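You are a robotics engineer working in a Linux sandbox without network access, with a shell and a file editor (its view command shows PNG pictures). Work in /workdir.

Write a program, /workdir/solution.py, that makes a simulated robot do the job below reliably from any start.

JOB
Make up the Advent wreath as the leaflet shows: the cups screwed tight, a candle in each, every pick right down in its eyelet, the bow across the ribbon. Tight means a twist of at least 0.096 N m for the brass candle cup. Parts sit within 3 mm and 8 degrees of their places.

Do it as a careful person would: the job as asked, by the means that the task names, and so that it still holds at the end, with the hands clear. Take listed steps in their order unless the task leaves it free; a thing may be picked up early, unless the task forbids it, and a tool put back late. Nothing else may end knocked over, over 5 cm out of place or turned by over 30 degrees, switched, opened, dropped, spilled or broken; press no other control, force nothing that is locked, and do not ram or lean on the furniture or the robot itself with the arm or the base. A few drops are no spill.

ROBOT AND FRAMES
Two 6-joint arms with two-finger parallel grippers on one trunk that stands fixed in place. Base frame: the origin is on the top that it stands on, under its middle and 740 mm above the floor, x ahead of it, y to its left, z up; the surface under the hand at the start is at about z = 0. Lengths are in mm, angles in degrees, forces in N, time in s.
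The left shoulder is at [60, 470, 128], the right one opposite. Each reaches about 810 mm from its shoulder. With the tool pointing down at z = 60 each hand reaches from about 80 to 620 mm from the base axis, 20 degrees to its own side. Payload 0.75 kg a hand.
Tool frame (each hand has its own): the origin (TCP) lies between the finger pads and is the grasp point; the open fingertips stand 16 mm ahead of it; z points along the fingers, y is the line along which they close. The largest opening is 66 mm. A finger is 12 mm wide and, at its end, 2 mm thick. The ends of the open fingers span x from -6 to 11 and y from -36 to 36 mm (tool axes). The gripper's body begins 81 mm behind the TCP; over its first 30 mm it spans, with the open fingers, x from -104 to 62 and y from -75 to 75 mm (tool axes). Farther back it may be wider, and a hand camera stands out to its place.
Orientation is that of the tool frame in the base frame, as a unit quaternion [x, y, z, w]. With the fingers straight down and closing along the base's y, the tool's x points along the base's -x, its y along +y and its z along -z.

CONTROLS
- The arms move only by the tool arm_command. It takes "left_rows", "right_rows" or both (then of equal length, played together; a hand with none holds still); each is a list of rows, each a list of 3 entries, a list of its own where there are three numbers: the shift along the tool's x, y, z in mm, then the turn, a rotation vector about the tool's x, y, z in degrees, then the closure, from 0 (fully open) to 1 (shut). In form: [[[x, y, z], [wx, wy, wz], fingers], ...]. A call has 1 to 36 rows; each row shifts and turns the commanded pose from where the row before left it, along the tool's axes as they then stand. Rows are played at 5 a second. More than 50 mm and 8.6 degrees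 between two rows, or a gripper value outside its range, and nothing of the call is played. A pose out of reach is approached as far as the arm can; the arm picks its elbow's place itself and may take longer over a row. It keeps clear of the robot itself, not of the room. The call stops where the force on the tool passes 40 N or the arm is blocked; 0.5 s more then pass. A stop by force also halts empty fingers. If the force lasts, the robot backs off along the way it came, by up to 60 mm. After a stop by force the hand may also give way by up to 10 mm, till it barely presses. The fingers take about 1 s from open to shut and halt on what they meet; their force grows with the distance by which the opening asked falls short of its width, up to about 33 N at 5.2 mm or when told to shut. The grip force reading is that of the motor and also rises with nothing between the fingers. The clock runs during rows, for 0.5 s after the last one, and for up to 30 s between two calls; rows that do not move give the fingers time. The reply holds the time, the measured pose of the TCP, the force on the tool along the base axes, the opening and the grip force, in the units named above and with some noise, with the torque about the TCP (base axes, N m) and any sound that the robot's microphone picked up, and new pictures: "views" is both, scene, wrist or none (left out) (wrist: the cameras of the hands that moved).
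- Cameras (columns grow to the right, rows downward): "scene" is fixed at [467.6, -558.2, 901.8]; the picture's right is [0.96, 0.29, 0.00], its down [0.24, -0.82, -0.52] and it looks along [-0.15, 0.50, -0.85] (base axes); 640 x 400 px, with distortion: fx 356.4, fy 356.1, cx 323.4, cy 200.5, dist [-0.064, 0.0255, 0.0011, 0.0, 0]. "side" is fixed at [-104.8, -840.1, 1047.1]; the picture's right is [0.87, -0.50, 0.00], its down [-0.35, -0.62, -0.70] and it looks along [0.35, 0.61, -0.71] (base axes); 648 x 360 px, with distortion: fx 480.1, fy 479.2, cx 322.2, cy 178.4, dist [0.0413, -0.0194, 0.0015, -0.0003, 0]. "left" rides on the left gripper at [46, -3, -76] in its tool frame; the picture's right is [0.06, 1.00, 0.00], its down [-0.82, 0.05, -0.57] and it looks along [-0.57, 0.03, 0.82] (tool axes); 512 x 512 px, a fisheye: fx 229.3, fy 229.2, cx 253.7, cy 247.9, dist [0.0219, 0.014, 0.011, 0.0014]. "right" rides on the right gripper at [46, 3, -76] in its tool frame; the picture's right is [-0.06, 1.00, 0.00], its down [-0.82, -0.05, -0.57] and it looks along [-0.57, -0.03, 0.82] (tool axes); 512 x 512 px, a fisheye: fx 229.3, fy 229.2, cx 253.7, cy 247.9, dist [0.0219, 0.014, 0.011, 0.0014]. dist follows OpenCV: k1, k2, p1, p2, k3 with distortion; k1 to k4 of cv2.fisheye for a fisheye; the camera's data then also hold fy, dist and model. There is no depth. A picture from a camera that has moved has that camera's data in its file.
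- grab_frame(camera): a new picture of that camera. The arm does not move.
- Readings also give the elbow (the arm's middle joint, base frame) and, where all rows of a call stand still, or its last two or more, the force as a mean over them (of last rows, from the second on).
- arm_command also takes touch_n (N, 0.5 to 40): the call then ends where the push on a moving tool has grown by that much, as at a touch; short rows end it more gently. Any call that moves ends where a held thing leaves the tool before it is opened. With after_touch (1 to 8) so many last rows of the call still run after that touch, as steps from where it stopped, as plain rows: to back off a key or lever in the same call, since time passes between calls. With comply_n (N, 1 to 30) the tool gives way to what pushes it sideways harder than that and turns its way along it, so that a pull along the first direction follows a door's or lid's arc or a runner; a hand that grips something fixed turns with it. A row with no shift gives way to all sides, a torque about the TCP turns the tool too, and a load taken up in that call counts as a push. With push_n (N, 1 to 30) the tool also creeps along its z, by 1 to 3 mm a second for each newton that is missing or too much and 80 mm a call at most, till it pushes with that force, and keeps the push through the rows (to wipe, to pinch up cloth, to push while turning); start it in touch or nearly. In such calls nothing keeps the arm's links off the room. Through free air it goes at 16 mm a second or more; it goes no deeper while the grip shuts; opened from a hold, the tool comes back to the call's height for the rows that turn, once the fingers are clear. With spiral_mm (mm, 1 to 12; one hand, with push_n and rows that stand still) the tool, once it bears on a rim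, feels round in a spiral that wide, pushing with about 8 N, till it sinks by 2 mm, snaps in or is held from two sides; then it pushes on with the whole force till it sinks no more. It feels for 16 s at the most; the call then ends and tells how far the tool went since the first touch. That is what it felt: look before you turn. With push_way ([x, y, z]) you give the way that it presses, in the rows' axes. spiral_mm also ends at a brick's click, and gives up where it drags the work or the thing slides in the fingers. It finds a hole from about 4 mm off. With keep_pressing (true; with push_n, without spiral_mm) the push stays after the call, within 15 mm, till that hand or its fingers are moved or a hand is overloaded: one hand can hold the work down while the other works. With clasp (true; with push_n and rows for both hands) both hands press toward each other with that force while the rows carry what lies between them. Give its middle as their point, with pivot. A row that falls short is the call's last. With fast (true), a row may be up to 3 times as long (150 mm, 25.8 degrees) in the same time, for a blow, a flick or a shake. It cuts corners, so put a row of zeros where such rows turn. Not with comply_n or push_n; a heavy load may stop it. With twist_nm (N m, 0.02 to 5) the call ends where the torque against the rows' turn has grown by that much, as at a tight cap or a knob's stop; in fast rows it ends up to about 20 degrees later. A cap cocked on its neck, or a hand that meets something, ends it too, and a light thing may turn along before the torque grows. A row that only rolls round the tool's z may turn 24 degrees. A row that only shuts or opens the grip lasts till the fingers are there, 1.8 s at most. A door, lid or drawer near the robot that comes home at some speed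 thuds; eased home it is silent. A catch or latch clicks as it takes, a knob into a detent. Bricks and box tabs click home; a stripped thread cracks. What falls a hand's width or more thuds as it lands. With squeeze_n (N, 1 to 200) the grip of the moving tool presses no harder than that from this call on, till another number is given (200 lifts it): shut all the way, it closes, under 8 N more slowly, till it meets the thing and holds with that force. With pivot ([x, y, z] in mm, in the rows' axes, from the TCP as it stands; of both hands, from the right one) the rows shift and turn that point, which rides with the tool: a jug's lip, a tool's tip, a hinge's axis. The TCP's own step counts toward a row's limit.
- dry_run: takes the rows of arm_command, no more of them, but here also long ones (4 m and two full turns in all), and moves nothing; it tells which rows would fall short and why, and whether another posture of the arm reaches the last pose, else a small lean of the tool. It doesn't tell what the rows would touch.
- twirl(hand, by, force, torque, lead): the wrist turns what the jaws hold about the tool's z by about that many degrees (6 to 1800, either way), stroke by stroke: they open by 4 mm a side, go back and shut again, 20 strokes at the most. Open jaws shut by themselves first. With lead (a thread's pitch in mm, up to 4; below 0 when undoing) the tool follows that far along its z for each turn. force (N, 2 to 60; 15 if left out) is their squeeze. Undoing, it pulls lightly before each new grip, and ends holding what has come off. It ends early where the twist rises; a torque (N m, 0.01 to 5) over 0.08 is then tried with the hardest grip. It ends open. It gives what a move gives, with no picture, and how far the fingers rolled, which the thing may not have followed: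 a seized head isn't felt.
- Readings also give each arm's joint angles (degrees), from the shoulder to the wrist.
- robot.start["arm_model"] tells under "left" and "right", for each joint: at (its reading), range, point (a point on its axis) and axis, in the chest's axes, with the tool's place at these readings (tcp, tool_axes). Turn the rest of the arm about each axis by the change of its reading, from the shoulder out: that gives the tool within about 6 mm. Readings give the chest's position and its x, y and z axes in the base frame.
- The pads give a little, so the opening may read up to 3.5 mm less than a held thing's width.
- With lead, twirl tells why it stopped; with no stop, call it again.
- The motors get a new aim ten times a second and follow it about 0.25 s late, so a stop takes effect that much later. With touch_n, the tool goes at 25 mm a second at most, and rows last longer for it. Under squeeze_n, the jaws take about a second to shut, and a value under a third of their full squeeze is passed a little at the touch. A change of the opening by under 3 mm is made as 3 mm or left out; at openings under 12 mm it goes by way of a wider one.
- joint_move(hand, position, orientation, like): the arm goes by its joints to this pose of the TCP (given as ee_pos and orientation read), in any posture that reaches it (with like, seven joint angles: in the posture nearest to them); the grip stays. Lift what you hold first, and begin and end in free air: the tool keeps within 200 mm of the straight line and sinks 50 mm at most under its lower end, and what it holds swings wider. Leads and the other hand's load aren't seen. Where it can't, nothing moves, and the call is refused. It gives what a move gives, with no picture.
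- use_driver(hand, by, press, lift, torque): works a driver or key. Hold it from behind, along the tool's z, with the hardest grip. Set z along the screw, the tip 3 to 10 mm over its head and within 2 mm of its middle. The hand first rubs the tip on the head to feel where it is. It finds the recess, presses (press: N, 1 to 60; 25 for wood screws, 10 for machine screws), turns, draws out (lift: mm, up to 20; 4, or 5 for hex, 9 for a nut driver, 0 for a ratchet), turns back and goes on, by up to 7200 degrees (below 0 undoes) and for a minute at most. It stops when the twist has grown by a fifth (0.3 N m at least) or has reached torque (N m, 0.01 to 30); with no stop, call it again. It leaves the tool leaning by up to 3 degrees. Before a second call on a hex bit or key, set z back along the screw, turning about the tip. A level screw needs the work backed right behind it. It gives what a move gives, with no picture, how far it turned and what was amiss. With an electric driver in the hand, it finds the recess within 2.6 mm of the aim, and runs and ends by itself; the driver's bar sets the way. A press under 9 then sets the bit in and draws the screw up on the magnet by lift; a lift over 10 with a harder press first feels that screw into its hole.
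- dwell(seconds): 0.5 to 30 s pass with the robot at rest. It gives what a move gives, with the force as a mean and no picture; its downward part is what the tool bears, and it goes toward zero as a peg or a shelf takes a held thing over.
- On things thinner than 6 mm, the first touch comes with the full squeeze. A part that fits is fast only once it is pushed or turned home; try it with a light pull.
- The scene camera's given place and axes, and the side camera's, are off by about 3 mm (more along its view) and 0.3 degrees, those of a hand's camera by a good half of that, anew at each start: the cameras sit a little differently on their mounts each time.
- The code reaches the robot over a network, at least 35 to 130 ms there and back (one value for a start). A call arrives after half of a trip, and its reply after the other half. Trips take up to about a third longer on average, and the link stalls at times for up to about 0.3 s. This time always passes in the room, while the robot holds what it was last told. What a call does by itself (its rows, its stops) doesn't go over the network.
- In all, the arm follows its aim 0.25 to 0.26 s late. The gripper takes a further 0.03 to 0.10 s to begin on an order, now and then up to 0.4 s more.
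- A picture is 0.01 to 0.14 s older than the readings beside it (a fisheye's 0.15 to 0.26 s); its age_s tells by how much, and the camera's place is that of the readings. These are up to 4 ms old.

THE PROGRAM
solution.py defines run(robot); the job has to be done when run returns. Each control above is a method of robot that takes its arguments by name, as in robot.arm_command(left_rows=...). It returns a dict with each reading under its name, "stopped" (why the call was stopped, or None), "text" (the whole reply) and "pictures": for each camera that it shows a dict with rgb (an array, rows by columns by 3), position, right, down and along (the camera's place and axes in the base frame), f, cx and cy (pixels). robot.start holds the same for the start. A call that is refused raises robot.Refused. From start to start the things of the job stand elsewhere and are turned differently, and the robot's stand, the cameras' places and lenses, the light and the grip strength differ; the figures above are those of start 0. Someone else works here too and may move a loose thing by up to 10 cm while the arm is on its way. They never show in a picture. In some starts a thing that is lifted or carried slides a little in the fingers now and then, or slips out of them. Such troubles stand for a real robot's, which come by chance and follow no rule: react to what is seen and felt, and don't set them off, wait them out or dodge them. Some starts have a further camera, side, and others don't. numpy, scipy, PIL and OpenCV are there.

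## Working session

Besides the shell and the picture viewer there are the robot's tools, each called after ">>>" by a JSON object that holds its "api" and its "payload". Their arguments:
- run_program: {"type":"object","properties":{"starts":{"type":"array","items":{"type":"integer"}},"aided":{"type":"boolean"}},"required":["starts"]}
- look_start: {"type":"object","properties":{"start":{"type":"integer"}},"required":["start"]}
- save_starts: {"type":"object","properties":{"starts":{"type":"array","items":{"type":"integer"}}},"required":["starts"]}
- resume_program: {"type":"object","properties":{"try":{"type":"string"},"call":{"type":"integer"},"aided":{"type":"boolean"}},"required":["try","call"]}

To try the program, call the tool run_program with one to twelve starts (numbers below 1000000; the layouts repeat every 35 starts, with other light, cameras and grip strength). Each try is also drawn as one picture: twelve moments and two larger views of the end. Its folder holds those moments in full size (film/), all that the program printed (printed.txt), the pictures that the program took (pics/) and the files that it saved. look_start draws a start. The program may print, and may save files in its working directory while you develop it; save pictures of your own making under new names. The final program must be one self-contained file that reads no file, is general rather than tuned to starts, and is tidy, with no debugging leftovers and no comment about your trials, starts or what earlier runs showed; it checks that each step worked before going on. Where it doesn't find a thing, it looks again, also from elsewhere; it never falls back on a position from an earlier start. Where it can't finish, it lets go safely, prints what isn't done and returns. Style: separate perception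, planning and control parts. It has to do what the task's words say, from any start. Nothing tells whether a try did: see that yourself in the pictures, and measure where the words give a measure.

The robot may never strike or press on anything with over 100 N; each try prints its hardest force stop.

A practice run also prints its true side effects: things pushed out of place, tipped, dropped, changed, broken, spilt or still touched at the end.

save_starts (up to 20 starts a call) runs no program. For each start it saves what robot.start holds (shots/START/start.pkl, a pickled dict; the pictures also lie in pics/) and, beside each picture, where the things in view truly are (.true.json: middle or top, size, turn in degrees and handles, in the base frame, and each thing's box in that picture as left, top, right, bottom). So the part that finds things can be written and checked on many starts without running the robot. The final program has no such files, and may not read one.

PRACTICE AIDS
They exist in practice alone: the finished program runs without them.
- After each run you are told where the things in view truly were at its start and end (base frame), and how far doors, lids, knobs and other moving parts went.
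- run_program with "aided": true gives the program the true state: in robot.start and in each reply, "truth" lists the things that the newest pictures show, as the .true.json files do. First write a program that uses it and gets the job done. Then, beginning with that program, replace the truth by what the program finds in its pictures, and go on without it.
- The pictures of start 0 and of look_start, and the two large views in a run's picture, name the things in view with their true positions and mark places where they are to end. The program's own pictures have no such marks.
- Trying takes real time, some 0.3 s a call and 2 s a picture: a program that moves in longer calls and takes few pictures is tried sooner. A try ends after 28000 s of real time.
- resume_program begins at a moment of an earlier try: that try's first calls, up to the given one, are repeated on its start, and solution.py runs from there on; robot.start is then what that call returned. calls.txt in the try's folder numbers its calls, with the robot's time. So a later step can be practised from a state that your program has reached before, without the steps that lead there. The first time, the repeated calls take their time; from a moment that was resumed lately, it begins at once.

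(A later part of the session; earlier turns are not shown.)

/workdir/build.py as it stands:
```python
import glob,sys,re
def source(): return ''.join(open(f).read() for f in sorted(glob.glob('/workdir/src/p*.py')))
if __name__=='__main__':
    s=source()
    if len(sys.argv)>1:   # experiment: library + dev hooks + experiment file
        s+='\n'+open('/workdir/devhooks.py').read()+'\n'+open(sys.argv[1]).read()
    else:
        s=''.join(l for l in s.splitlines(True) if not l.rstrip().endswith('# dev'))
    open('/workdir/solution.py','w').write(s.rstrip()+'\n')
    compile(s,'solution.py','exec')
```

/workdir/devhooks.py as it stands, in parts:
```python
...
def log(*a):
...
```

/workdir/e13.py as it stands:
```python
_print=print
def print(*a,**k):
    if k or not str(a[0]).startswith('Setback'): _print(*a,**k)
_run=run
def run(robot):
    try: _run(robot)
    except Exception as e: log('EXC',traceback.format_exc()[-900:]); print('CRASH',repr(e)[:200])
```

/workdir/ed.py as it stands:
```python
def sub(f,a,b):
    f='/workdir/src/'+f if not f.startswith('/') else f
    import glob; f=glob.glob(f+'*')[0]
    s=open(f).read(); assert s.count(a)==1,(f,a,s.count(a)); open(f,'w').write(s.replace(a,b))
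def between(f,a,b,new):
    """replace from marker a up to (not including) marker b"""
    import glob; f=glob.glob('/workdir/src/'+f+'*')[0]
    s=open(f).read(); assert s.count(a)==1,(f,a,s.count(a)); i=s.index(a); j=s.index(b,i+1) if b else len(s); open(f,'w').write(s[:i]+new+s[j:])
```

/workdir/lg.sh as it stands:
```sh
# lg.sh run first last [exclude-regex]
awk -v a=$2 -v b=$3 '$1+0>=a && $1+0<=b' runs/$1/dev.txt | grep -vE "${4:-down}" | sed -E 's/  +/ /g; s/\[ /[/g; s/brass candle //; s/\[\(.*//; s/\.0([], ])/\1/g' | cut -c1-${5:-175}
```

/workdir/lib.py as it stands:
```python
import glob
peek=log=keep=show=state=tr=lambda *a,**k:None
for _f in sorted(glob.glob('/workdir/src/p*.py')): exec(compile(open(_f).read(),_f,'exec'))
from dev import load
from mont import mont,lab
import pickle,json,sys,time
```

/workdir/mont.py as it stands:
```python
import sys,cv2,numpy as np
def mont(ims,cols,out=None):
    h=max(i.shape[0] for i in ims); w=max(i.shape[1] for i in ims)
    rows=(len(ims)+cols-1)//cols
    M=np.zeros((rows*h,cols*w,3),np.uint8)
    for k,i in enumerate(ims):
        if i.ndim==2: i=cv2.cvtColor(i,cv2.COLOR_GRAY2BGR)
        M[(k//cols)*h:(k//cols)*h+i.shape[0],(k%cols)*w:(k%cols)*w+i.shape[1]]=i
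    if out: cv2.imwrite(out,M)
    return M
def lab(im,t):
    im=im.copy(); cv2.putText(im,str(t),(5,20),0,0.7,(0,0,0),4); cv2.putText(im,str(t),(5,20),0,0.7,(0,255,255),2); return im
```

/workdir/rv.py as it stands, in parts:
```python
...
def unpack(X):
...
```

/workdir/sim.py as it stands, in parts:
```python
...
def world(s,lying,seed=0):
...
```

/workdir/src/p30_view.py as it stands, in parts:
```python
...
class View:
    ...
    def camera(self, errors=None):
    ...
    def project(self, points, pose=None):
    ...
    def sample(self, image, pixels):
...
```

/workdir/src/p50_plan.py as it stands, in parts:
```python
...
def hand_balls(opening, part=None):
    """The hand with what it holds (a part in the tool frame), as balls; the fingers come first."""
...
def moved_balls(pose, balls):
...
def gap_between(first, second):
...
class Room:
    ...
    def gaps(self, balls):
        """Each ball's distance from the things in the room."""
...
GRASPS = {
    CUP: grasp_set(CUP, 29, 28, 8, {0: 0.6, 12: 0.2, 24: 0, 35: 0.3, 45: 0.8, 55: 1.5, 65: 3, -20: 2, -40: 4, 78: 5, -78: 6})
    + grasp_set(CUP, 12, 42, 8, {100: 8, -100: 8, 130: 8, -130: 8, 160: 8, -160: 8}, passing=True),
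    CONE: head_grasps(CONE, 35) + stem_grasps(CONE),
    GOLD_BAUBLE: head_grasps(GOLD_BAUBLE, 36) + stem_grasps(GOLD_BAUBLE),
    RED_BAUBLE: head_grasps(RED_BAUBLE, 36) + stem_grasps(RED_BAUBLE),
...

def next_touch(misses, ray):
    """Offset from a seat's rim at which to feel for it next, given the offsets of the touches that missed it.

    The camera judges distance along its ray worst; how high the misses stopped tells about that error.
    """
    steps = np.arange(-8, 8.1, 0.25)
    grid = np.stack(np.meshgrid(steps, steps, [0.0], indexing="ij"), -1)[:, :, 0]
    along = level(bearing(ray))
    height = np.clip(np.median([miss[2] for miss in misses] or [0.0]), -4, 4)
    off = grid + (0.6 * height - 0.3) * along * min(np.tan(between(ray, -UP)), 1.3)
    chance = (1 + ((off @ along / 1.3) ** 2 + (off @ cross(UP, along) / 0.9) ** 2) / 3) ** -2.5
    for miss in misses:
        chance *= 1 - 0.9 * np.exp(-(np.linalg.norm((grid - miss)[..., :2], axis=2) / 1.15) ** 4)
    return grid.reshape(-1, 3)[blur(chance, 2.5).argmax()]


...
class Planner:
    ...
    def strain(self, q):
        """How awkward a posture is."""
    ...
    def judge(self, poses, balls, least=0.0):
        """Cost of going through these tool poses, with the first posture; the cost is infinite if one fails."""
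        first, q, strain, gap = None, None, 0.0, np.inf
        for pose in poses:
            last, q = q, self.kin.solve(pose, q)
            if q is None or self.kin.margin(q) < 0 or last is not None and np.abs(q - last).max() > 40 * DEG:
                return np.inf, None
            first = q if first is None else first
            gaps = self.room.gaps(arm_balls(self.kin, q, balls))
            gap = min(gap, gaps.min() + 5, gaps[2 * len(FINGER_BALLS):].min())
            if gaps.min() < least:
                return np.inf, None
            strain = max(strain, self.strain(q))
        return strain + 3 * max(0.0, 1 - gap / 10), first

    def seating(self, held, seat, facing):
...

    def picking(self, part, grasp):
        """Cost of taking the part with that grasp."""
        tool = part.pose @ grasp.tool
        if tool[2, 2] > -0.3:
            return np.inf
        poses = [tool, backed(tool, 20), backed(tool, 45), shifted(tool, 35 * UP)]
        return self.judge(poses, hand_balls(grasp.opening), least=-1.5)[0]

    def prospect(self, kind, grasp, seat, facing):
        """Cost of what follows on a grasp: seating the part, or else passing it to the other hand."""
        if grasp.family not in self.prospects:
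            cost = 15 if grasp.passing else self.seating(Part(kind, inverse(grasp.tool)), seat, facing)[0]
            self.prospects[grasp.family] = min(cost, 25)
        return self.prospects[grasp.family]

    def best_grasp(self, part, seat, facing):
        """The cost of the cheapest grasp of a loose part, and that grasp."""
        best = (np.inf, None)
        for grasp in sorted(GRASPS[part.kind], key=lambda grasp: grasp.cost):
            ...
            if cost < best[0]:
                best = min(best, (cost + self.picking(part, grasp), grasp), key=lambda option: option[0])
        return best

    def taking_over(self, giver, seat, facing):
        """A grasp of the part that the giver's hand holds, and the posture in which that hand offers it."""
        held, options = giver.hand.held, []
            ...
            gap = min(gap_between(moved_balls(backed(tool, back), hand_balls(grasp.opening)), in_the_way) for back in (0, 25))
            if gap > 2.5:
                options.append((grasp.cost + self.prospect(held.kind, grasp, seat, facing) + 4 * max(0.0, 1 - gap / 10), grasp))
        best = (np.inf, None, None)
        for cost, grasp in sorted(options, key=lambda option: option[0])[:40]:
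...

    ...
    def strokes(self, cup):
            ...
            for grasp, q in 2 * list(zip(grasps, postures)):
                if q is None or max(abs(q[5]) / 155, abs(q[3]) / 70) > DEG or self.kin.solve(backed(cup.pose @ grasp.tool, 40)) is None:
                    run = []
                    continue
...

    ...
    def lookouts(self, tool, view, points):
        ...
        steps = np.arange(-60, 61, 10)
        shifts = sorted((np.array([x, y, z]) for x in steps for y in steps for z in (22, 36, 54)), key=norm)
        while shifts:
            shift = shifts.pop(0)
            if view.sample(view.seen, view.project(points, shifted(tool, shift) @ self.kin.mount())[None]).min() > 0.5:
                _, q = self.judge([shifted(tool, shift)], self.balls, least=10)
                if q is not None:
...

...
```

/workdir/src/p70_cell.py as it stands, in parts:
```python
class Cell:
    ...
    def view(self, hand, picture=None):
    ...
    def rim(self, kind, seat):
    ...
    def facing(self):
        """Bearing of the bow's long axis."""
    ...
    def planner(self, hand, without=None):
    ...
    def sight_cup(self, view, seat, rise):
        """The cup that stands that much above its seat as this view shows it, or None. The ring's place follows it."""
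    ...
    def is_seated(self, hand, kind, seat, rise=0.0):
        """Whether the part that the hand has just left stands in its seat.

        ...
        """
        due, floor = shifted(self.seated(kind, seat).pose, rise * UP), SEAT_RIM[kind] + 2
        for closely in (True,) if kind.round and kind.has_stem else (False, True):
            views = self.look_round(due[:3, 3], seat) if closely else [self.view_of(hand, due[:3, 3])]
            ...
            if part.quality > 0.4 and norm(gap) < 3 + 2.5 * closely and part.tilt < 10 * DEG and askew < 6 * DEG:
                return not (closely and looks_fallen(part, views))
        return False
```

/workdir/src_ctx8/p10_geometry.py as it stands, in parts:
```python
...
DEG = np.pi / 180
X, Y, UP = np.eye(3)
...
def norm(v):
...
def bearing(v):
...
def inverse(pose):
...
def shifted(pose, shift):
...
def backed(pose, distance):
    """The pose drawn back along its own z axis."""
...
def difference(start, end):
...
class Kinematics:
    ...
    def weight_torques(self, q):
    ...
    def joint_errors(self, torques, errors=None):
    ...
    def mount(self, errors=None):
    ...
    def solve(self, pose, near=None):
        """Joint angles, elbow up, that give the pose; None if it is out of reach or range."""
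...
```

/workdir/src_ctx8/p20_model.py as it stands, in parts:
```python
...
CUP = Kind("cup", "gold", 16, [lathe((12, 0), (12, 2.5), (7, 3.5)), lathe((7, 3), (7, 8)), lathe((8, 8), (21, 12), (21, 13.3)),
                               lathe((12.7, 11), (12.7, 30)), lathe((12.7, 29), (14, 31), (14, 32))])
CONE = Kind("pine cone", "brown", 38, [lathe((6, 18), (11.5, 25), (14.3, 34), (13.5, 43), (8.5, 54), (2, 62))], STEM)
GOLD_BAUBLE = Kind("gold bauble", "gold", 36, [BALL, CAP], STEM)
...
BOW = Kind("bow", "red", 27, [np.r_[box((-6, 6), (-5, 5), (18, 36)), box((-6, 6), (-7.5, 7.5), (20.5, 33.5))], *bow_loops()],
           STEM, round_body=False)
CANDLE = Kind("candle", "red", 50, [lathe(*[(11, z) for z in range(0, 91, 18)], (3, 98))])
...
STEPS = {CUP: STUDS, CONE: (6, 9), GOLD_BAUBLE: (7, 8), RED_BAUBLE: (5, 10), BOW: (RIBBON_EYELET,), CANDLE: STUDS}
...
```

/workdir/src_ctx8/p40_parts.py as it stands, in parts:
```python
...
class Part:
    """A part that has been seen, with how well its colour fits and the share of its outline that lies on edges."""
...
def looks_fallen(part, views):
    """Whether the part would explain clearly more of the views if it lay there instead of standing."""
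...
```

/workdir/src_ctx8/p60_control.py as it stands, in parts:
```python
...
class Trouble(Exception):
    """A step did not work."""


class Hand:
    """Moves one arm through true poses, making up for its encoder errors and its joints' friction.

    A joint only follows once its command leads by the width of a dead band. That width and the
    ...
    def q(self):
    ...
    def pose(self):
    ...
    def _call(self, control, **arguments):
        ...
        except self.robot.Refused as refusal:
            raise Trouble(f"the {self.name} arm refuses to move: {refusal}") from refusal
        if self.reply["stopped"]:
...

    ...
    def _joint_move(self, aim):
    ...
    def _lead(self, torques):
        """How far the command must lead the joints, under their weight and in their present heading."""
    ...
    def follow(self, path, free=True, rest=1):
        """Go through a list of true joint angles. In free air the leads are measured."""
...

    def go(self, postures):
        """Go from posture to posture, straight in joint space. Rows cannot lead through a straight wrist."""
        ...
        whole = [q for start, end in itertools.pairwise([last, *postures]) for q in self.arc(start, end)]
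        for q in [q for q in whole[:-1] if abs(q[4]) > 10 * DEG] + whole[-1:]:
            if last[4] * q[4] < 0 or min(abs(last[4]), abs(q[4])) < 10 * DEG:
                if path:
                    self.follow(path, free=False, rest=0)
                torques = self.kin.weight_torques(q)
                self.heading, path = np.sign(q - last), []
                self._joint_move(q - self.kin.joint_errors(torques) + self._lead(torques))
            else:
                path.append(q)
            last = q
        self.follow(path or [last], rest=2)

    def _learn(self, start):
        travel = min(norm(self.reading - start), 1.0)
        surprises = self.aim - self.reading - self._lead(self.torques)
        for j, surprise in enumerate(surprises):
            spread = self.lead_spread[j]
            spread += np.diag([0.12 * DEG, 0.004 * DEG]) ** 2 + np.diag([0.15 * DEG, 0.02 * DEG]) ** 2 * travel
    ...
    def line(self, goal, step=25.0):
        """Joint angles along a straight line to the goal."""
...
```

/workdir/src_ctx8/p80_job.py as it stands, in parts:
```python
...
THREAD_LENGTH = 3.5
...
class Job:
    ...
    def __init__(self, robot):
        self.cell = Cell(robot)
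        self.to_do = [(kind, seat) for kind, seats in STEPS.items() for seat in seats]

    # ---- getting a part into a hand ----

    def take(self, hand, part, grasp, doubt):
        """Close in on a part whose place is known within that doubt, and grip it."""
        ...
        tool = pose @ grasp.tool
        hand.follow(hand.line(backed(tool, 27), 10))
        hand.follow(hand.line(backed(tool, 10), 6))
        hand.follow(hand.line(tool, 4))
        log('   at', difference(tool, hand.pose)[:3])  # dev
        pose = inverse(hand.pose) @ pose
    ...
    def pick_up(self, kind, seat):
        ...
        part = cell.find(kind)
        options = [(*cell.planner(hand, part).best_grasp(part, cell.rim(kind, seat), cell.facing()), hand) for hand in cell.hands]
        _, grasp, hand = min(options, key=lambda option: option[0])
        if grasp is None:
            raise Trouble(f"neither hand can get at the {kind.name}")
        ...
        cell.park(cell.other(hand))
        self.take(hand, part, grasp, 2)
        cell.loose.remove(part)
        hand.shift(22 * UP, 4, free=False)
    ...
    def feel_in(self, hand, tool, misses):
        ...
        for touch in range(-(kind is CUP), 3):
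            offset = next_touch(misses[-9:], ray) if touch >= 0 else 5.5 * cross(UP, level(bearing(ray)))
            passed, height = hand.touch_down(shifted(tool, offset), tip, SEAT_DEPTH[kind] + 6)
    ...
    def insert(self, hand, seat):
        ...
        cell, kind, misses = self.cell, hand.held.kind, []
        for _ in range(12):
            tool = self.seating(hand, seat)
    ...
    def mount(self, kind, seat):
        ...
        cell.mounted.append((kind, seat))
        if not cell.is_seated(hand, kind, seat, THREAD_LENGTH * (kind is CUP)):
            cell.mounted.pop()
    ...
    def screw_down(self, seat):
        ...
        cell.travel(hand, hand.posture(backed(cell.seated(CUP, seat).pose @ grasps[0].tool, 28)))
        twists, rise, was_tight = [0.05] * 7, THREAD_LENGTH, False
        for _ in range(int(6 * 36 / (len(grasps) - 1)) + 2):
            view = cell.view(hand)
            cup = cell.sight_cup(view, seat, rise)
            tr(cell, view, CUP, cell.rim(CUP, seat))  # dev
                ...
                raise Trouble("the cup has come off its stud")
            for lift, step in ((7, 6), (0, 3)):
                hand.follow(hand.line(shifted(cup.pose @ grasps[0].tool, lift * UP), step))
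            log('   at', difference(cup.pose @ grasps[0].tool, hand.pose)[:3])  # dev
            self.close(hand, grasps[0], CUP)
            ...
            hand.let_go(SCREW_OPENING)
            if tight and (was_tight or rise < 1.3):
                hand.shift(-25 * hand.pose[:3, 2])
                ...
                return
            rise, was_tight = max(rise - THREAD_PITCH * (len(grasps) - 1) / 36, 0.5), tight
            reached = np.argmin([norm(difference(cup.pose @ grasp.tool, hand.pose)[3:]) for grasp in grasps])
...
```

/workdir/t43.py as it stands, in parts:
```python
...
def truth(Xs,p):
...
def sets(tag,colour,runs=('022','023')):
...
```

```bash
cd /workdir && cat cl.py | head -20; python cl.py 024_start93 left 408-416 | cut -c1-200; sh lg.sh 024_start93 403 470 zzz 170 | head -14; grep -h -B2 "cup is not between" runs/02[234]*/dev.txt | cut -c1-120 | grep -v TROUBLE | head -40
```

```text
# cl.py run a b hand: calls
import sys,numpy as np
from dev import load
L=load(sys.argv[1]); h=sys.argv[2]
for r in sys.argv[3:]:
  a,b=map(int,r.split('-'))
  for n,name,kw,e in L[a:b+1]:
    rows=kw.get(h+'_rows') or []
    print(n,name[:5],len(rows),np.array(e[h+'_ee_pos']).round(1),np.delete(e[h+'_joint angles'],2),e[h+'_force'],e[h+'_opening'],' '.join(l for l in e['text'].split('\n') if 'short' in l or 'reach' in l or 'limit' in l)[:200])
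408 arm_c 1 [171.9 211.6  81.2] [ 67.2 -12.8 134.1  -1.1  49.2   0.9] [-0.2, -1.9, -0.6] 46.0 
409 arm_c 3 [174.2 207.6  63.7] [ 67.1  -9.7 134.9  -1.1  45.4   0.8] [-0.5, -0.1, 1.0] 46.0 
410 arm_c 4 [175.1 205.4  47. ] [ 67.   -7.1 136.2  -1.1  41.2   0.7] [0.1, -0.9, 1.1] 46.0 
411 arm_c 4 [176.1 203.3  37.9] [ 67.   -5.1 136.2  -1.3  39.6   0.7] [-0.2, 0.2, 2.4] 46.0 
412 arm_c 3 [175.9 203.3  37.9] [ 67.   -5.1 136.2  -1.2  39.6   0.7] [0.5, 0.6, -0.2] 38.9 
413 joint 0 [175.9 202.4  37.8] [ 67.1  -5.1 136.2  -1.2  39.4   0.8] [0.1, -0.4, -0.9] 38.9 
414 arm_c 2 [175.8 202.4  37.8] [ 67.1  -5.1 136.2  -1.1  39.4   0.7] [-0.6, 1.2, -0.7] 38.9 
415 arm_c 2 [176.2 202.   38. ] [ 67.1  -5.1 136.2  -1.   39.2   0.7] [0.4, 0.4, -0.2] 54.8 
416 arm_c 13 [283.1 385.  229.1] [ 21.3 -21.7 111.7  -0.5  91.7  -2. ] [0.0, -0.3, -1.8] 54.8 
405 671 examine cup [176.2 190.1 20.5] T0 q0.87
405 671 TRUE cup [171, 193, 20] yaw -140 tilt 32 [-9, 49] 
405 671 grasp left cost 0.2 13 12.0
408 679 hover cup [177.6 190.2 20. ] T0 q0.86
411 683 at [-0.4 0.1 -0.4]
412 684 closed l [176.1 192. 40.9] F [0.2 -0.3 0.2] op 38.9 20.9 
412 684 TROUBLE the cup is not between the fingers
423 700 locate ring 6.796142101287842 [367. -53. 175.1] was [366.7 -52.3 175.1]
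452 745 survey cand [467. 309. 64.] T0 q0.80; cand [462. 190. 62.] T0 q0.77; cand [459. 129. 62.] T0 q0.82; cand [464. 249. 69.] T0 q0.72; red [326. -315. 52.] T0 q0.77; 
460 792 examine cup [178. 187.7 18.6] T35 q0.87
460 792 TRUE cup [172, 191, 20] yaw -140 tilt 33 [-9, 49] 
460 792 grasp left cost 0.4 13 24.0
464 804 hover cup [176.8 187.2 18.8] T35 q0.90
467 808 at [1.2 -0.5 0.3]
508 954    at [ 1.3  0.2 -0.5]
509 956    closed l [415.5 192.1  41.7] F [-0.2  0.1  1.4] op 40.0 22.8 
--
871 1610    at [ 0.2  0.1 -0.3]
872 1612    closed l [199.1 304.7  28.3] F [-0.9 -0.3  2.5] op 34.6 22.2 
--
928 1744    at [ 0.2 -0.3 -0.1]
929 1746    closed l [197.1 300.4  28.5] F [-0.1 -0.7  0.5] op 34.9 22.9 
--
985 1881    at [-0.1 -0.5 -0.5]
986 1883    closed l [194.6 297.6  26.8] F [-0.1 -0.7  0.5] op 35.2 22.9 
--
679 1209    at [-0.7 -0.5 -0.7]
680 1210    closed l [249.7 334.3  41.7] F [-0.2 -0.7  0.4] op 35.1 20.2 
--
73 168    at [ 0.1  1.8 -0.8]
74 170    closed l [349.5 182.4  43.9] F [-1.   1.4  0.5] op 34.8 23.6 
--
366 651    at [-0.   0.8  0.4]
367 652    closed l [365.6 309.8  38.2] F [-1.8  0.7  0.5] op 34.8 22.5 
--
423 780    at [ 0.3  0.7 -0.1]
424 781    closed l [366.1 306.4  37.3] F [-1.7  0.7  0.2] op 35.5 22.3 
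--
480 903    at [ 1.8 -1.5  0.8]
481 905    closed l [366.  303.   37.8] F [-1.6  0.5  0.4] op 35.6 22.4 
--
220 411    at [ 0.1  0.7 -0.5]
221 412    closed l [340.1 282.5  43.4] F [-1.5  1.3  0.1] op 35.0 21.1 
--
502 806    at [ -1.5  -1.7 -12.2]
503 808    closed r [448.4 -21.8  70. ] F [4.1 4.5 0.2] op 40.2 23.1 
--
583 935    at [-0.9  1.5 -5.9]
584 937    closed l [434.4  21.7  73.8] F [-0.7  0.7  0.4] op 39.9 22.3 
--
525 823    at [-0.1  0.3 -5.5]
526 825    closed l [427.6  76.   72.5] F [ 0.7 -1.1  1.3] op 40.5 22.8 
--
411 683    at [-0.4  0.1 -0.4]
```

```bash
cd /workdir && cat > /tmp/e.py <<'EOF'
from ed import *
# guarded approach
sub('p60','''    def go(self, postures):''','''    def close_in(self, goal, way, distances):
        """Come up to the goal in that way, feeling at each of these distances from it that nothing is met too early."""
        for distance in [*distances, 0, 0, 0]:
            self.follow(self.line(shifted(goal, -distance * way), 3 + distance / 4))
            gap = norm(goal[:3, 3] - self.pose[:3, 3])
            if -self.force @ way > 6:
                self.follow([self.q], free=False)
                if gap > 5:
                    raise Trouble(f"the {self.name} hand meets something on its way")
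                return
            if distance == 0 and gap < 2.5:
                return

    def go(self, postures):''')
between('p80','''        hand.follow(hand.line(backed(tool, 27), 10))''','''        log('   at', difference(tool''','''        hand.close_in(tool, tool[:3, 2], (27, 16, 10, 5))
''')
sub('p80','''            for lift, step in ((7, 6), (0, 3)):
                hand.follow(hand.line(shifted(cup.pose @ grasps[0].tool, lift * UP), step))
''','''            hand.close_in(cup.pose @ grasps[0].tool, -UP, (7,))
''')
# tried grasps and tight grasps
sub('p50','''        first, q, strain, gap = None, None, 0.0, np.inf
''','''        first, q, strain, gap, overlap = None, None, 0.0, np.inf, 0.0
''')
sub('p50','''            strain = max(strain, self.strain(q))
        return strain + 3 * max(0.0, 1 - gap / 10), first
''','''            strain, overlap = max(strain, self.strain(q)), max(overlap, -1.5 - gaps.min())
        return strain + 3 * max(0.0, 1 - gap / 10) + 15 * overlap, first
''')
between('p50','''    def picking(self''','''    def prospect(''','''    def picking(self, part, grasp, tried):
        """Cost of taking the part with that grasp; it is dearer near tool poses that have been tried in vain."""
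        tool = part.pose @ grasp.tool
        if tool[2, 2] > -0.3:
            return np.inf
        poses = [tool, backed(tool, 20), backed(tool, 45), shifted(tool, 35 * UP)]
        repeats = sum(norm(difference(tool, other) * (1, 1, 1, 45, 45, 45)) < 20 for other in tried)
        return self.judge(poses, hand_balls(grasp.opening), least=-4.5)[0] + 4 * repeats

''')
sub('p50','def best_grasp(self, part, seat, facing):','def best_grasp(self, part, seat, facing, tried=()):')
sub('p50','cost + self.picking(part, grasp), grasp','cost + self.picking(part, grasp, tried), grasp')
sub('p80','''        options = [(*cell.planner(hand, part).best_grasp(part, cell.rim(kind, seat), cell.facing()), hand) for hand in cell.hands]
        _, grasp, hand = min(options, key=lambda option: option[0])
''','''        options = [(*cell.planner(hand, part).best_grasp(part, cell.rim(kind, seat), cell.facing(), self.tried), hand)
                   for hand in cell.hands]
        _, grasp, hand = min(options, key=lambda option: option[0])
''')
sub('p80','''        self.take(hand, part, grasp, 2)
''','''        self.tried.append(part.pose @ grasp.tool)
        self.take(hand, part, grasp, 2)
''')
sub('p80','''for seat in seats]

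''','''for seat in seats]
        self.tried = []  # the tool poses of the grasps so far
        self.rise = 0.0  # how far the newest part stands above its seat

''')
# rise
sub('p80','''        if not cell.is_seated(hand, kind, seat, THREAD_LENGTH * (kind is CUP)):''','''        self.rise = THREAD_LENGTH * (kind is CUP)
        if not cell.is_seated(hand, kind, seat, self.rise):''')
sub('p80','twists, rise, was_tight = [0.05] * 7, THREAD_LENGTH, False','twists, was_tight = [0.05] * 7, False')
sub('p80','cup = cell.sight_cup(view, seat, rise)','cup = cell.sight_cup(view, seat, self.rise)')
sub('p80','(was_tight or rise < 1.3)','(was_tight or self.rise < 1.3)')
sub('p80','rise, was_tight = max(rise - THREAD','self.rise, was_tight = max(self.rise - THREAD')
sub('p50','''                if q is None or max(abs(q[5]) / 155, abs(q[3]) / 70) > DEG or self.kin.solve(backed(cup.pose @ grasp.tool, 40)) is None:
''','''                awkward = q is None or max(abs(q[5]) / 155, abs(q[3]) / 70) > DEG or q[2] < 36 * DEG
                if awkward or self.kin.solve(backed(cup.pose @ grasp.tool, 40)) is None:
''')
# misses
sub('p50','''    height = np.clip(np.median([miss[2] for miss in misses] or [0.0]), -4, 4)''','''    height = np.clip(np.median([miss[2] for miss in misses[-9:]] or [0.0]), -4, 4)''')
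sub('p50','''    for miss in misses:
        chance *= 1 - 0.9 * np.exp(''','''    for age, miss in enumerate(reversed(misses)):
        chance *= 1 - 0.9 * 0.95 ** age * np.exp(''')
sub('p80','next_touch(misses[-9:], ray)','next_touch(misses, ray)')
sub('p80','for _ in range(12):','for _ in range(20):')
# lookouts
sub('p50','for z in (22, 36, 54))','for z in (22, 36, 54, 72, 90))')
EOF
PYTHONPATH=. python /tmp/e.py; sh lg.sh 024_start102 415 440 zzz 170 | head -20;  sh lg.sh 024_start70 1435 1450 zzz 300 | head; python cl.py 024_start70 left 1442-1446 | cut -c1-200;  python cl.py 024_start70 right 1442-1446 | cut -c1-200
```

```text
415 723 held moved [-0.3 0.7 -0.8 -0. -0.2 0. ] tip [25.5 0.7 19.7] op 27.3 0.34 0.32 0.32
415 723 held cup [11. 0.7 12.9] T115 q0.34
417 728 seat not found [8]
419 731 seat not found [7]
421 734 seat not found [8, 9]
423 739 locate ring 6.0818095207214355 [350. -25. 175.9] was [350.2 -25.1 175.9]
425 744 seat not found [8, 9]
427 746 seat not found [7]
429 749 seat not found [8, 9]
431 754 locate ring 6.109372615814209 [350. -25. 175.9] was [350. -25. 175.9]
431 754 TROUBLE the seat for the cup is not to be seen
1438 2134 down [0.4 2.6 13.2] [1. 0.3 9.7] [0.3 0.4 5.9] [-0.1 0.8 2.8] [0.1 0.6 1.5] [0.7 0.5 1.5] [0.7 0.4 1.6] [1.2 0.5 1.5]
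1438 2134 poke 2 [-1.2 0.8 1.5] end [0.6 -0.9] [0. 0.2 3.7] 27.0
1439 2134 TRUE pine cone pick [406, 19, 75] yaw 50 tilt 1 [44, 105] 
1444 2143 held moved [0. -0. 0. 0.1 -0.8 -0.1] tip [30.3 -0.2 25.1] op 27 0.42 0.46 0.47
1444 2143 held pine cone [-3.1 0.1 6.8] T119 q0.42
1445 2147 TROUBLE the left arm refuses to move: it found no way there; nothing moved
1442 joint 0 [492.2  74.6 163.8] [ 46.8  18.3  93.9 -41.8  19.4  43. ] [-1.0, 3.1, 0.3] 27.0 
1443 arm_c 20 [433.2  88.3 131.2] [44.9 42.9 42.7  2.1 98.2 -1.4] [-3.5, 4.4, -0.6] 27.0 
1444 arm_c 1 [433.2  88.3 131.2] [44.9 42.9 42.7  2.1 98.2 -1.4] [-3.4, 4.8, -1.6] 27.0 
1445 arm_c 13 [422.1  25.6 196.5] [ 47.6  12.8  97.9  40.   14.7 -37.2] [2.2, 0.5, 0.0] 27.0 
1446 joint 0 [422.2  25.7 196.3] [ 47.6  12.8  97.9  39.9  14.7 -37.2] [2.1, -1.4, -1.0] 27.0 
1442 joint 0 [ 295.  -375.7  226. ] [ 21.5 -20.6 111.4   0.4  88.3  -2. ] [-0.9, -1.3, -1.2] 65.7 
1443 arm_c 0 [ 295.  -375.7  226. ] [ 21.5 -20.6 111.4   0.4  88.3  -2. ] [-1.7, -1.1, -1.5] 65.7 
1444 arm_c 0 [ 295.  -375.7  226. ] [ 21.5 -20.6 111.4   0.4  88.3  -2. ] [-1.7, -0.1, -1.2] 65.7 
1445 arm_c 0 [ 295.  -375.7  226. ] [ 21.5 -20.6 111.4   0.4  88.3  -2. ] [-2.0, 0.7, -1.2] 65.7 
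1446 joint 0 [ 295.  -375.7  226. ] [ 21.6 -20.6 111.4   0.4  88.3  -2. ] [-0.2, 0.2, 0.0] 65.7 
```

```bash
cd /workdir && cat > /tmp/e.py <<'EOF'
from ed import *
sub('p50','''            if view.sample(view.seen, view.project(points, shifted(tool, shift) @ self.kin.mount())[None]).min() > 0.5:
''','''            camera = shifted(tool, shift) @ self.kin.mount()
            steep = between(camera[:3, 3] - points.mean(0), UP) < 55 * DEG
            if steep and view.sample(view.seen, view.project(points, camera)[None]).min() > 0.5:
''')
sub('p60','''    """A step did not work."""
''','''    """A step did not work."""


class Refusal(Trouble):
    """The robot did not take a call; nothing has moved."""
''')
sub('p60','raise Trouble(f"the {self.name} arm refuses','raise Refusal(f"the {self.name} arm refuses')
between('p60','''        for q in [q for q in whole[:-1] if abs''','''    def _learn(''','''        for q in [q for q in whole[:-1] if abs(q[4]) > 10 * DEG] + whole[-1:]:
            if last[4] * q[4] > 0 and min(abs(last[4]), abs(q[4])) > 10 * DEG:
                path, last = path + [q], q
                continue
            if path:
                self.follow(path, free=False, rest=0)
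            torques = self.kin.weight_torques(q)
            self.heading, path = np.sign(q - last), []
            try:
                self._joint_move(q - self.kin.joint_errors(torques) + self._lead(torques))
                last = q
            except Refusal:
                if q is whole[-1] or norm(q - last) > 50 * DEG:
                    raise
        self.follow(path or [last], rest=2)

''')
EOF
PYTHONPATH=. python /tmp/e.py; cat simall.sh; cat sim.py | head -70
```

```text
(timeout 570 python sim.py "range(0,18)" $1 > v/s1.txt 2>&1 &  timeout 570 python sim.py "range(18,35)" $1 > v/s2.txt 2>&1; wait); cat v/s1.txt v/s2.txt | cut -c1-230
# offline check of planning with ideal motion and perception: sim.py starts [lying]
import lib
from lib import *
import traceback
np.set_printoptions(precision=0,suppress=True,linewidth=200)
NM={'bra':CUP,'pin':CONE,'gol':GOLD_BAUBLE,'red':RED_BAUBLE,'sti':BOW,'adv':CANDLE}
HALF={CUP:16,CONE:31,GOLD_BAUBLE:25.5,RED_BAUBLE:25.5,BOW:18,CANDLE:50}
REST={CUP:(54,108,180,0),CONE:(88,68),GOLD_BAUBLE:(70,),RED_BAUBLE:(70,),BOW:(34,54,90,180),CANDLE:(90,)}
Hand.DEAD_BAND=Hand.DEAD_BAND*1e-3; Hand.DEAD_BAND_PER_LOAD=Hand.DEAD_BAND*0; Hand.STIFFNESS=Hand.STIFFNESS*1e6
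S=dict(t=0,turn=0,notes=[],flips=0)
def setq(h,a): h.aim=h.reading=np.array(a); h.torques=h.kin.weight_torques(h.reading)
def command(h,aims,**o):
    rows=h._rows(aims); S['t']+=.6+.2*len(rows); a=h.pose; setq(h,rows[-1][0])
    if h.closure==1 and not h.held: S['turn']+=norm(difference(a,h.pose)[3:]); h.twist=.3 if S['turn']>19 else .05
    if h.closure<1: h.opening=66*(1-h.closure)
Hand.command=command; Hand._learn=lambda *a:0
def jm(h,a): S['flips']+=norm(a-h.aim)>.1; S['t']+=3; setq(h,a)
Hand._joint_move=jm
Hand.look=lambda h:(command(h,[h.aim]),h.robot.start['pictures'][h.name])[1]
def close(job,h,g,k): h.closure=1; h.opening=g.width-1; S['t']+=2
Job.close=close
lib.measure=lambda k,v,g,*a:Part(k,g); lib.measure_held=lambda v,h,t:h; lib.measure_held.options=[]; lib.looks_fallen=lambda *a:0
def examine(c,p): assert len(c.look_round(p.middle,p))==3; return p
Cell.examine=examine; Cell.sight_seat=lambda c,v,k,s:c.rim(k,s); Cell.sight_cup=lambda c,v,s,r:Part(CUP,shifted(c.seated(CUP,s).pose,r*UP))
Cell.survey=lambda c:0; Cell.locate_ring=lambda c,h:0
def feel(job,h,tool,n): h.touch_down(tool,h.held.tip,SEAT_DEPTH[h.held.kind]-3); S['turn']=0; S['t']+=10; return True
Job.feel_in=feel
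def log(*a):
    if a[0] in('grasp','screw','handover to','TROUBLE'):
        t=' '.join('%.0f'%x if isinstance(x,float) else str(x) for x in a)
        if VERB or a[0] in('handover to','TROUBLE') or a[0]=='screw' and a[5]<90 or a[0]=='grasp' and float(a[2][5:])>9: S['notes'].append(S['step']+' '+t)
lib.log=log; lib.print=lambda *a:0
class R: pass
def world(s,lying,seed=0):
    rng=np.random.default_rng(s+100*seed); r=R(); r.start=pickle.load(open(f'shots/{s}/start.pkl','rb')); job=Job(r); c=job.cell; A={}
    for f in glob.glob(f'/workdir/shots/{s}/pics/*.true.json'):
        for t in json.load(open(f))['things']: A[(t['name'],tuple(t['centre']))]=t
    t=[t for t in A.values() if t['name']=='fir ring'][0]; c.ring=np.r_[t['centre'][:2],(t['yaw']-90)*DEG]; c.room=Room(c.ring,[h.kin.shoulder for h in c.hands]); laid=set()
    for t in sorted(A.values(),key=lambda t:t['foot_top_z'][0]):
        if t['name']=='fir ring': continue
        k=NM[t['name'][:3]]; p=np.array(t['centre']); tilt=t['tilt']; yaw=t['yaw']*DEG; near=np.hypot(c.room.x-p[0],c.room.y-p[1]); g=0 if t['foot_top_z'][0]<6 else 12
        if k is CANDLE or k is not CUP and t['foot_top_z'][0]>13: c.room.ground[near<30]=32; g=t['foot_top_z'][0]
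        elif g==0: c.room.ground[near<70]=0
        if lying and k not in laid:
            laid.add(k); tilt=rng.choice(REST[k]); yaw=rng.uniform(0,7); g=12
            for _ in range(999):
                p=np.r_[rng.uniform(170,470),rng.uniform(0,330)*np.sign(p[1]),30]
                if min(norm((p-o['centre'])[:2])-(110 if o['name']=='fir ring' else 0) for o in A.values())>65+30*(k is CANDLE) and all(norm(p-o.middle)>90 for o in c.loose): break
        if tilt>9: yaw=rng.uniform(0,7)
        Rm=turn(UP*yaw)@turn((X if abs(tilt-34)>3 else Y)*tilt*DEG); pose=frame(p+Rm[:,2]*(-k.tip[2]-HALF[k]),Rm); pose[2,3]+=g-place(pose,k.corners)[:,2].min(); c.loose.append(Part(k,pose))
    for h in c.hands: setq(h,h.rest_posture)
    return job
VERB=0
_route=Planner.route
def route(p,goal):
    try: return _route(p,goal)
    except Trouble:
        f=[x.name for x in traceback.extract_stack()[-4:-1]]
        S['notes'].append(f"{f} {p.hand.q/DEG} {p.hand.pose[:3,3]} {[round(p.clearance(q)) for q in [p.hand.q]+p._raised(p.hand.q)]} -> {goal/DEG} {p.kin.forward(goal)[:3,3]} {[round(p.clearance(q)) for q in [goal]+p._raised(goal)]}"); raise
Planner.route=route
if __name__=='__main__':
    VERB='v' in sys.argv
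    for s in eval(sys.argv[1]):
        S.update(t=0,notes=[],flips=0); t0=time.time(); job=world(s,'lying' in sys.argv); ok='ok'
        for k,seat in job.to_do:
            S['step']=k.name[:4]+str(seat)
            try: job.do_step(k,seat)
            except Trouble as e:
                ok='FAIL'
                for h in job.cell.hands: h.held=None; h.grip(66); setq(h,h.rest_posture)
```

```bash
cd /workdir && timeout 570 sh simall.sh | grep -v "ok.*flips 0 *$" | cut -c1-220 | head -20
```

```text
    gold8 grasp right cost 9.3 0 72
5 FAIL sim 2199 cpu 19 flips 0 
    bow4 grasp right cost 57.1 -20 -90 
    bow4 TROUBLE the bow cannot be passed on as it is held 
    bow4 grasp right cost 21.7 -20 -90 
    bow4 grasp right cost 20.8 -20 -90 
    bow4 grasp right cost 24.9 -20 -90 
    bow4 grasp right cost 28.5 -20 -90
6 ok sim 1971 cpu 19 flips 2 
    bow4 grasp right cost 16.2 -20 -120 
    bow4 handover to left 1 0 [290.   0. 130.] [ 54.  26.  78.  30.  66. 104.]
8 ok sim 1947 cpu 21 flips 2 
    pine9 grasp right cost 28.9 -31 -90 
    pine9 handover to left -3 25 [290.  -0. 130.] [ 55.  26.  76.  26.  68. 100.]
9 ok sim 1962 cpu 19 flips 2 
    bow4 grasp right cost 15.6 -20 -120 
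    bow4 handover to left 1 0 [290.  -0. 130.] [ 54.  26.  78.  30.  66. 104.]
14 ok sim 1933 cpu 17 flips 2 
    bow4 grasp right cost 15.5 -20 140 
    bow4 handover to left 1 0 [190.   0. 200.] [ 73.  14. 133.  -4. -71. -33.]
```

```bash
cd /workdir && cat v/s1.txt v/s2.txt | grep "FAIL\|TROUBLE\|screw\|Error" | cut -c1-200 | head -20; cat v/s1.txt v/s2.txt | grep -c " ok "; cat v/s1.txt v/s2.txt | grep " sim " | awk '{printf "%s:%s ", $1,$4}'; echo; python sim.py "[5]" v | tail -22 | cut -c1-200
```

```text
5 FAIL sim 2199 cpu 19 flips 0 
    bow4 TROUBLE the bow cannot be passed on as it is held 
    cup2 screw left lean 0 span 70
34
0:1957 1:1930 2:1963 3:1909 4:1905 5:2199 6:1971 7:1957 8:1947 9:1962 10:1943 11:1940 12:1973 13:1926 14:1933 15:1933 16:1904 17:1914 18:1955 19:1884 20:1938 21:1912 22:1933 23:1966 24:1906 25:1949 26:1885 27:1961 28:1902 29:1908 30:1959 31:2018 32:1911 33:1898 34:1953 
    cup1 grasp left cost 0.3 13 24 
    cup1 screw right lean 18 span 150 
    cup2 grasp left cost 0.2 13 12 
    cup2 screw left lean 0 span 300 
    cup3 grasp left cost 0.6 13 0 
    cup3 screw left lean 0 span 300 
    pine6 grasp right cost 0.5 -3 25 
    pine9 grasp right cost 2.4 -3 33 
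    gold7 grasp right cost 0.6 0 25 
    gold8 grasp right cost 2.7 0 33 
    red 5 grasp right cost 0.9 0 33 
    red 10 grasp right cost 0.7 0 25 
    bow4 grasp right cost 57.1 -20 -90 
    bow4 TROUBLE the bow cannot be passed on as it is held 
    bow4 grasp right cost 21.7 -20 -90 
    bow4 grasp right cost 20.8 -20 -90 
    bow4 grasp right cost 24.9 -20 -90 
    bow4 grasp right cost 28.5 -20 -90 
    cand0 grasp left cost 0.9 22 30 
    cand1 grasp left cost 0.9 22 30 
    cand2 grasp left cost 0.7 22 30 
    cand3 grasp left cost 0.4 22 30
```

```bash
cd /workdir && cat > t53.py <<'EOF'
from sim import *
job=world(3,False); c=job.cell; L,Rr=c.hands
for k in (BOW,CONE,GOLD_BAUBLE,CUP,CANDLE):
  res={}
  for g in GRASPS[k]:
    if k.round and g.family in res: continue
    if not g.passing: continue
    giver,taker=(L,Rr) if k in(CUP,CANDLE) else (Rr,L); taker.held=None; taker.opening=66
    giver.held=Part(k,inverse(g.tool)); giver.opening=g.width-1; seat=STEPS[k][0]
    gr,po=c.planner(taker).taking_over(c.planner(giver),c.rim(k,seat),c.facing())
    res.setdefault(g.family,[]).append('%d:%s'%(round(bearing(g.tool[:3,1])/DEG),'-' if gr is None else '%d%s'%(round(gr.family[1]/DEG),'P'*gr.passing)))
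  for f,r in res.items(): print(k.name,round(f[0]),round(f[1]/DEG),*r)
EOF
timeout 500 python t53.py | cut -c1-220
```

```text
(no output)
```

```bash
cd /workdir && sed -i '1a from builtins import print' t53.py && (time timeout 300 python -u t53.py) 2>&1 | cut -c1-220 | head -70
```

```text
real	5m0.012s
user	4m58.332s
sys	0m0.154s
```

```bash
cd /workdir && cat > t53.py <<'EOF'
from lib import *
for k in (BOW,CONE,GOLD_BAUBLE,CUP,CANDLE):
  res={}
  for g in GRASPS[k]:
    if k.round and g.family in res: continue
    if not g.passing: continue
    way=np.r_[hand_balls(g.width-1),hand_balls(g.width+13)]; best=[]
    for o in GRASPS[k]:
        if o.passing: continue
        tool=inverse(g.tool)@o.tool; best.append(min(gap_between(moved_balls(backed(tool, back), hand_balls(o.opening)), way) for back in (0, 25)))
    res.setdefault(g.family,[]).append('%d:%.0f'%(round(bearing(g.tool[:3,1])/DEG),max(best)))
  for f,r in res.items(): print(k.name[:4],round(f[0]),round(f[1]/DEG),*(r if k.round else r[:len(r)//2]),end=' | ' if k.round else '\n')
  print()
EOF
timeout 200 python t53.py | cut -c1-420 | head -70
```

```text
bow -20 90 90:8 120:4 135:4 150:3 165:3 180:4 -165:3 -135:4 -120:4 -105:6
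bow -20 -90 90:6 120:2 135:1 150:2 165:2 180:3 -165:2 -135:1 -120:2 -105:4
bow -20 105 90:9 105:9 120:8 135:7 150:7 165:8 180:8 -165:8 -150:7 -135:7 -120:8 -105:9
bow -20 -105 90:7 105:6 120:5 135:5 150:5 165:5 180:6 -165:5 -150:5 -135:5 -120:5 -105:6
bow -20 120 90:9 105:9 120:10 135:10 150:11 165:11 180:11 -165:11 -150:11 -135:10 -120:10 -105:9
bow -20 -120 90:7 105:7 120:7 135:8 150:8 165:9 180:9 -165:9 -150:8 -135:8 -120:7 -105:7
bow -20 140 90:9 105:9 120:10 135:11 150:13 165:14 180:15 -165:14 -150:13 -135:11 -120:10 -105:9
bow -20 -140 90:8 105:8 120:8 135:9 150:11 165:12 180:12 -165:12 -150:11 -135:9 -120:8 -105:8
bow -20 160 90:9 105:9 120:10 135:11 150:12 165:14 180:14 -165:14 -150:12 -135:11 -120:10 -105:9
bow -20 -160 90:9 105:8 120:8 135:9 150:11 165:12 180:13 -165:12 -150:11 -135:9 -120:8 -105:8
bow -20 180 90:10 105:10 120:9 135:10 150:11 165:12 180:13 -165:12 -150:11 -135:10 -120:9 -105:10

pine -3 0 90:8 | pine -3 -30 90:2 | pine -3 -60 90:-2 | pine -3 -90 90:2 | pine -3 115 90:4 | pine -3 -115 90:3 | pine -31 90 90:15 | pine -31 -90 90:14 | pine -31 105 90:17 | pine -31 -105 90:15 | pine -31 120 90:17 | pine -31 -120 90:16 | pine -31 140 90:22 | pine -31 -140 90:20 | pine -31 160 90:22 | pine -31 -160 90:22 | pine -31 180 90:21 | 
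gold 0 0 90:8 | gold 0 -30 90:2 | gold 0 -60 90:-2 | gold 0 -90 90:2 | gold 0 115 90:4 | gold 0 -115 90:3 | gold -29 90 90:16 | gold -29 -90 90:14 | gold -29 105 90:18 | gold -29 -105 90:16 | gold -29 120 90:18 | gold -29 -120 90:16 | gold -29 140 90:23 | gold -29 -140 90:21 | gold -29 160 90:23 | gold -29 -160 90:22 | gold -29 180 90:22 | 
cup -4 100 90:15 | cup -4 -100 90:14 | cup -4 130 90:21 | cup -4 -130 90:19 | cup -4 160 90:21 | cup -4 -160 90:22 | 
cand -28 90 90:32 | cand -28 115 90:39 | cand -28 140 90:39 | cand -28 -115 90:37 | cand -28 -140 90:38 | 
```

```bash
cd /workdir && cat > /tmp/e.py <<'EOF'
from ed import *
sub('p50','''            if gap > 2.5:
                options.append((grasp.cost + self.prospect(held.kind, grasp, seat, facing) + 4 * max(0.0, 1 - gap / 10), grasp))
''','''            if gap > 0:
                tightness = np.interp(gap, (0, 3, 10), (20, 3, 0))
                options.append((grasp.cost + self.prospect(held.kind, grasp, seat, facing) + tightness, grasp))
''')
EOF
PYTHONPATH=. python /tmp/e.py; python sim.py "[5]" | tail -4 | cut -c1-200; cat t43.py | head -30; timeout 250 python smoke.py 023_start44 120 nocache 2>&1 | tail -12 | cut -c1-200
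```

```text
5 ok sim 1989 cpu 17 flips 0 
    bow4 grasp right cost 57.1 -20 -90 
    bow4 handover to left 1 10 [290.  -0. 200.] [50. 21. 77. 44. 71. 89.]
# regression on examine triples: t43.py colour
from rv import *
HALF={CUP:16,CONE:31,GOLD_BAUBLE:25.5,RED_BAUBLE:25.5,BOW:18,CANDLE:50}
NM={'bra':CUP,'pin':CONE,'gol':GOLD_BAUBLE,'red':RED_BAUBLE,'sti':BOW,'adv':CANDLE}
def centre(p): return p.tip+p.pose[:3,2]*HALF[p.kind]
def truth(Xs,p):
    T=[t for X in Xs for t in X['truth'] if t['name'][:3] in NM]; return min(T,key=lambda t:norm(t['centre']-centre(p)),default=dict(name='brass none',centre=[0,0,0],tilt=0))
def sets(tag,colour,runs=('022','023')):
    for f in runs:
        for S in pickle.load(open('cache/exam%s.pkl'%f,'rb')):
            k=[k for k in KINDS if k.name==S['views'][0]['kind']][0]
            if S['tag']==tag and k.colour==colour: yield S
if __name__=='__main__':
  colour=sys.argv[1]; E={}
  for S in sets('examine',colour,sys.argv[2].split(',')):
    vs,ps=zip(*[unpack(X) for X in S['views']]); p=ps[0]; t=truth(S['views'],p)
    f=identify(vs,p.middle+(2,-2,1),colour)
    if not f or f.kind is not NM[t['name'][:3]] or abs(f.tilt/DEG-t['tilt'])>7: print(S['run'],S['views'][0]['n'],t['name'],t['tilt'],'->',f and '%s T%.0f q%.2f %s'%(f.kind.name,f.tilt/DEG,f.quality,centre(f)-t['centre']))
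    else: E.setdefault(f.kind.name,[]).append(np.r_[centre(f)-t['centre'],f.quality*10])
  for k,e in E.items(): print(k,len(e),np.mean(e,0),np.std(e,0),np.min(e,0)[3])
67 164    TRUE brass candle cup [387.0, 157.0, 28.0] yaw 25.0 tilt 0 [12.0, 44.0] [([380.0, -51.0, 32.0], -89.0)]
67 164 grasp left cost 0.0 13.0 24.0
70 174    hover cup [384.3 160.6  28.7] T0 q0.78
74 181    at [-126.4  112.6   -2.6]
75 183    closed l [254.3 273.8  68.7] F [-1.3  0.8 -2.2] op 27.2 22.6 
79 193    held moved [ 0.1  0.   0.1  0.  -0.1 -0. ] tip [-139.9    0.    99.9] op 27.2 0.08 0.11 0.16
79 193    held cup [-146.4    0.    85.3] T156 q0.08
79 193 TROUBLE the cup is not seen clearly in the hand
replayed 120
maxrss 267.24609375 cpu 39.214465
```

```bash
cd /workdir && cat > t54.py <<'EOF'
from t43 import *
import lib; lib.log=lambda *a:OUT.append(a[1:])
OUT=[]; colour=sys.argv[1]; n=0; M=[]
for S in sets('done',colour,('022','024')):
    vs,ps=zip(*[unpack(X) for X in S['views']]); p=ps[0]
    if len(vs)<2: continue
    t=truth(S['views'],p); f=looks_fallen(p,vs); n+=1; M.append(OUT[-1][0]-1.1*OUT[-1][1]-10)
    if f or t['tilt']>9: print(S['run'],S['views'][0]['n'],t['name'],t['tilt'],f,np.array(OUT[-1]))
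print(colour,n,np.sort(M)[-8:])
EOF
(timeout 500 python t54.py red > v/s1.txt 2>&1 &  timeout 500 python t54.py gold > v/s2.txt 2>&1; timeout 200 python t54.py brown; wait); cat v/s1.txt v/s2.txt | cut -c1-200
```

```text
brown 20 [-46.4 -45.7 -37.  -36.2 -35.6 -31.  -30.5 -28. ]
024_start102 1591 advent candle 0 True [1145.3    0. ]
024_start70 2058 advent candle 0 True [1045.4    0. ]
024_start73 1249 advent candle 0 True [1163.1    0. ]
024_start84 1465 advent candle 0 True [1098.    0.]
024_start93 1848 advent candle 0 True [969.9   0. ]
red 25 [ -31.9  -30.7  -27.7  959.9 1035.4 1088.  1135.3 1153.1]
gold 20 [-55.4 -54.1 -49.4 -46.6 -46.4 -45.6 -42.3 -40.6]
```

```bash
cd /workdir && cat > /tmp/e.py <<'EOF'
from ed import *
sub('p70','''        for closely in (True,) if kind.round and kind.has_stem else (False, True):''','''        alike_lying = kind.round and kind.has_stem
        for closely in (True,) if alike_lying else (False, True):''')
sub('p70','return not (closely and looks_fallen','return not (alike_lying and looks_fallen')
EOF
PYTHONPATH=. python /tmp/e.py; python build.py e13.py; rm -rf src_ctx8; cp -r src src_ctx8; df -h /workdir | tail -1
```

```text
/dev/vda        252G  6.5G   75G   8% /
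```

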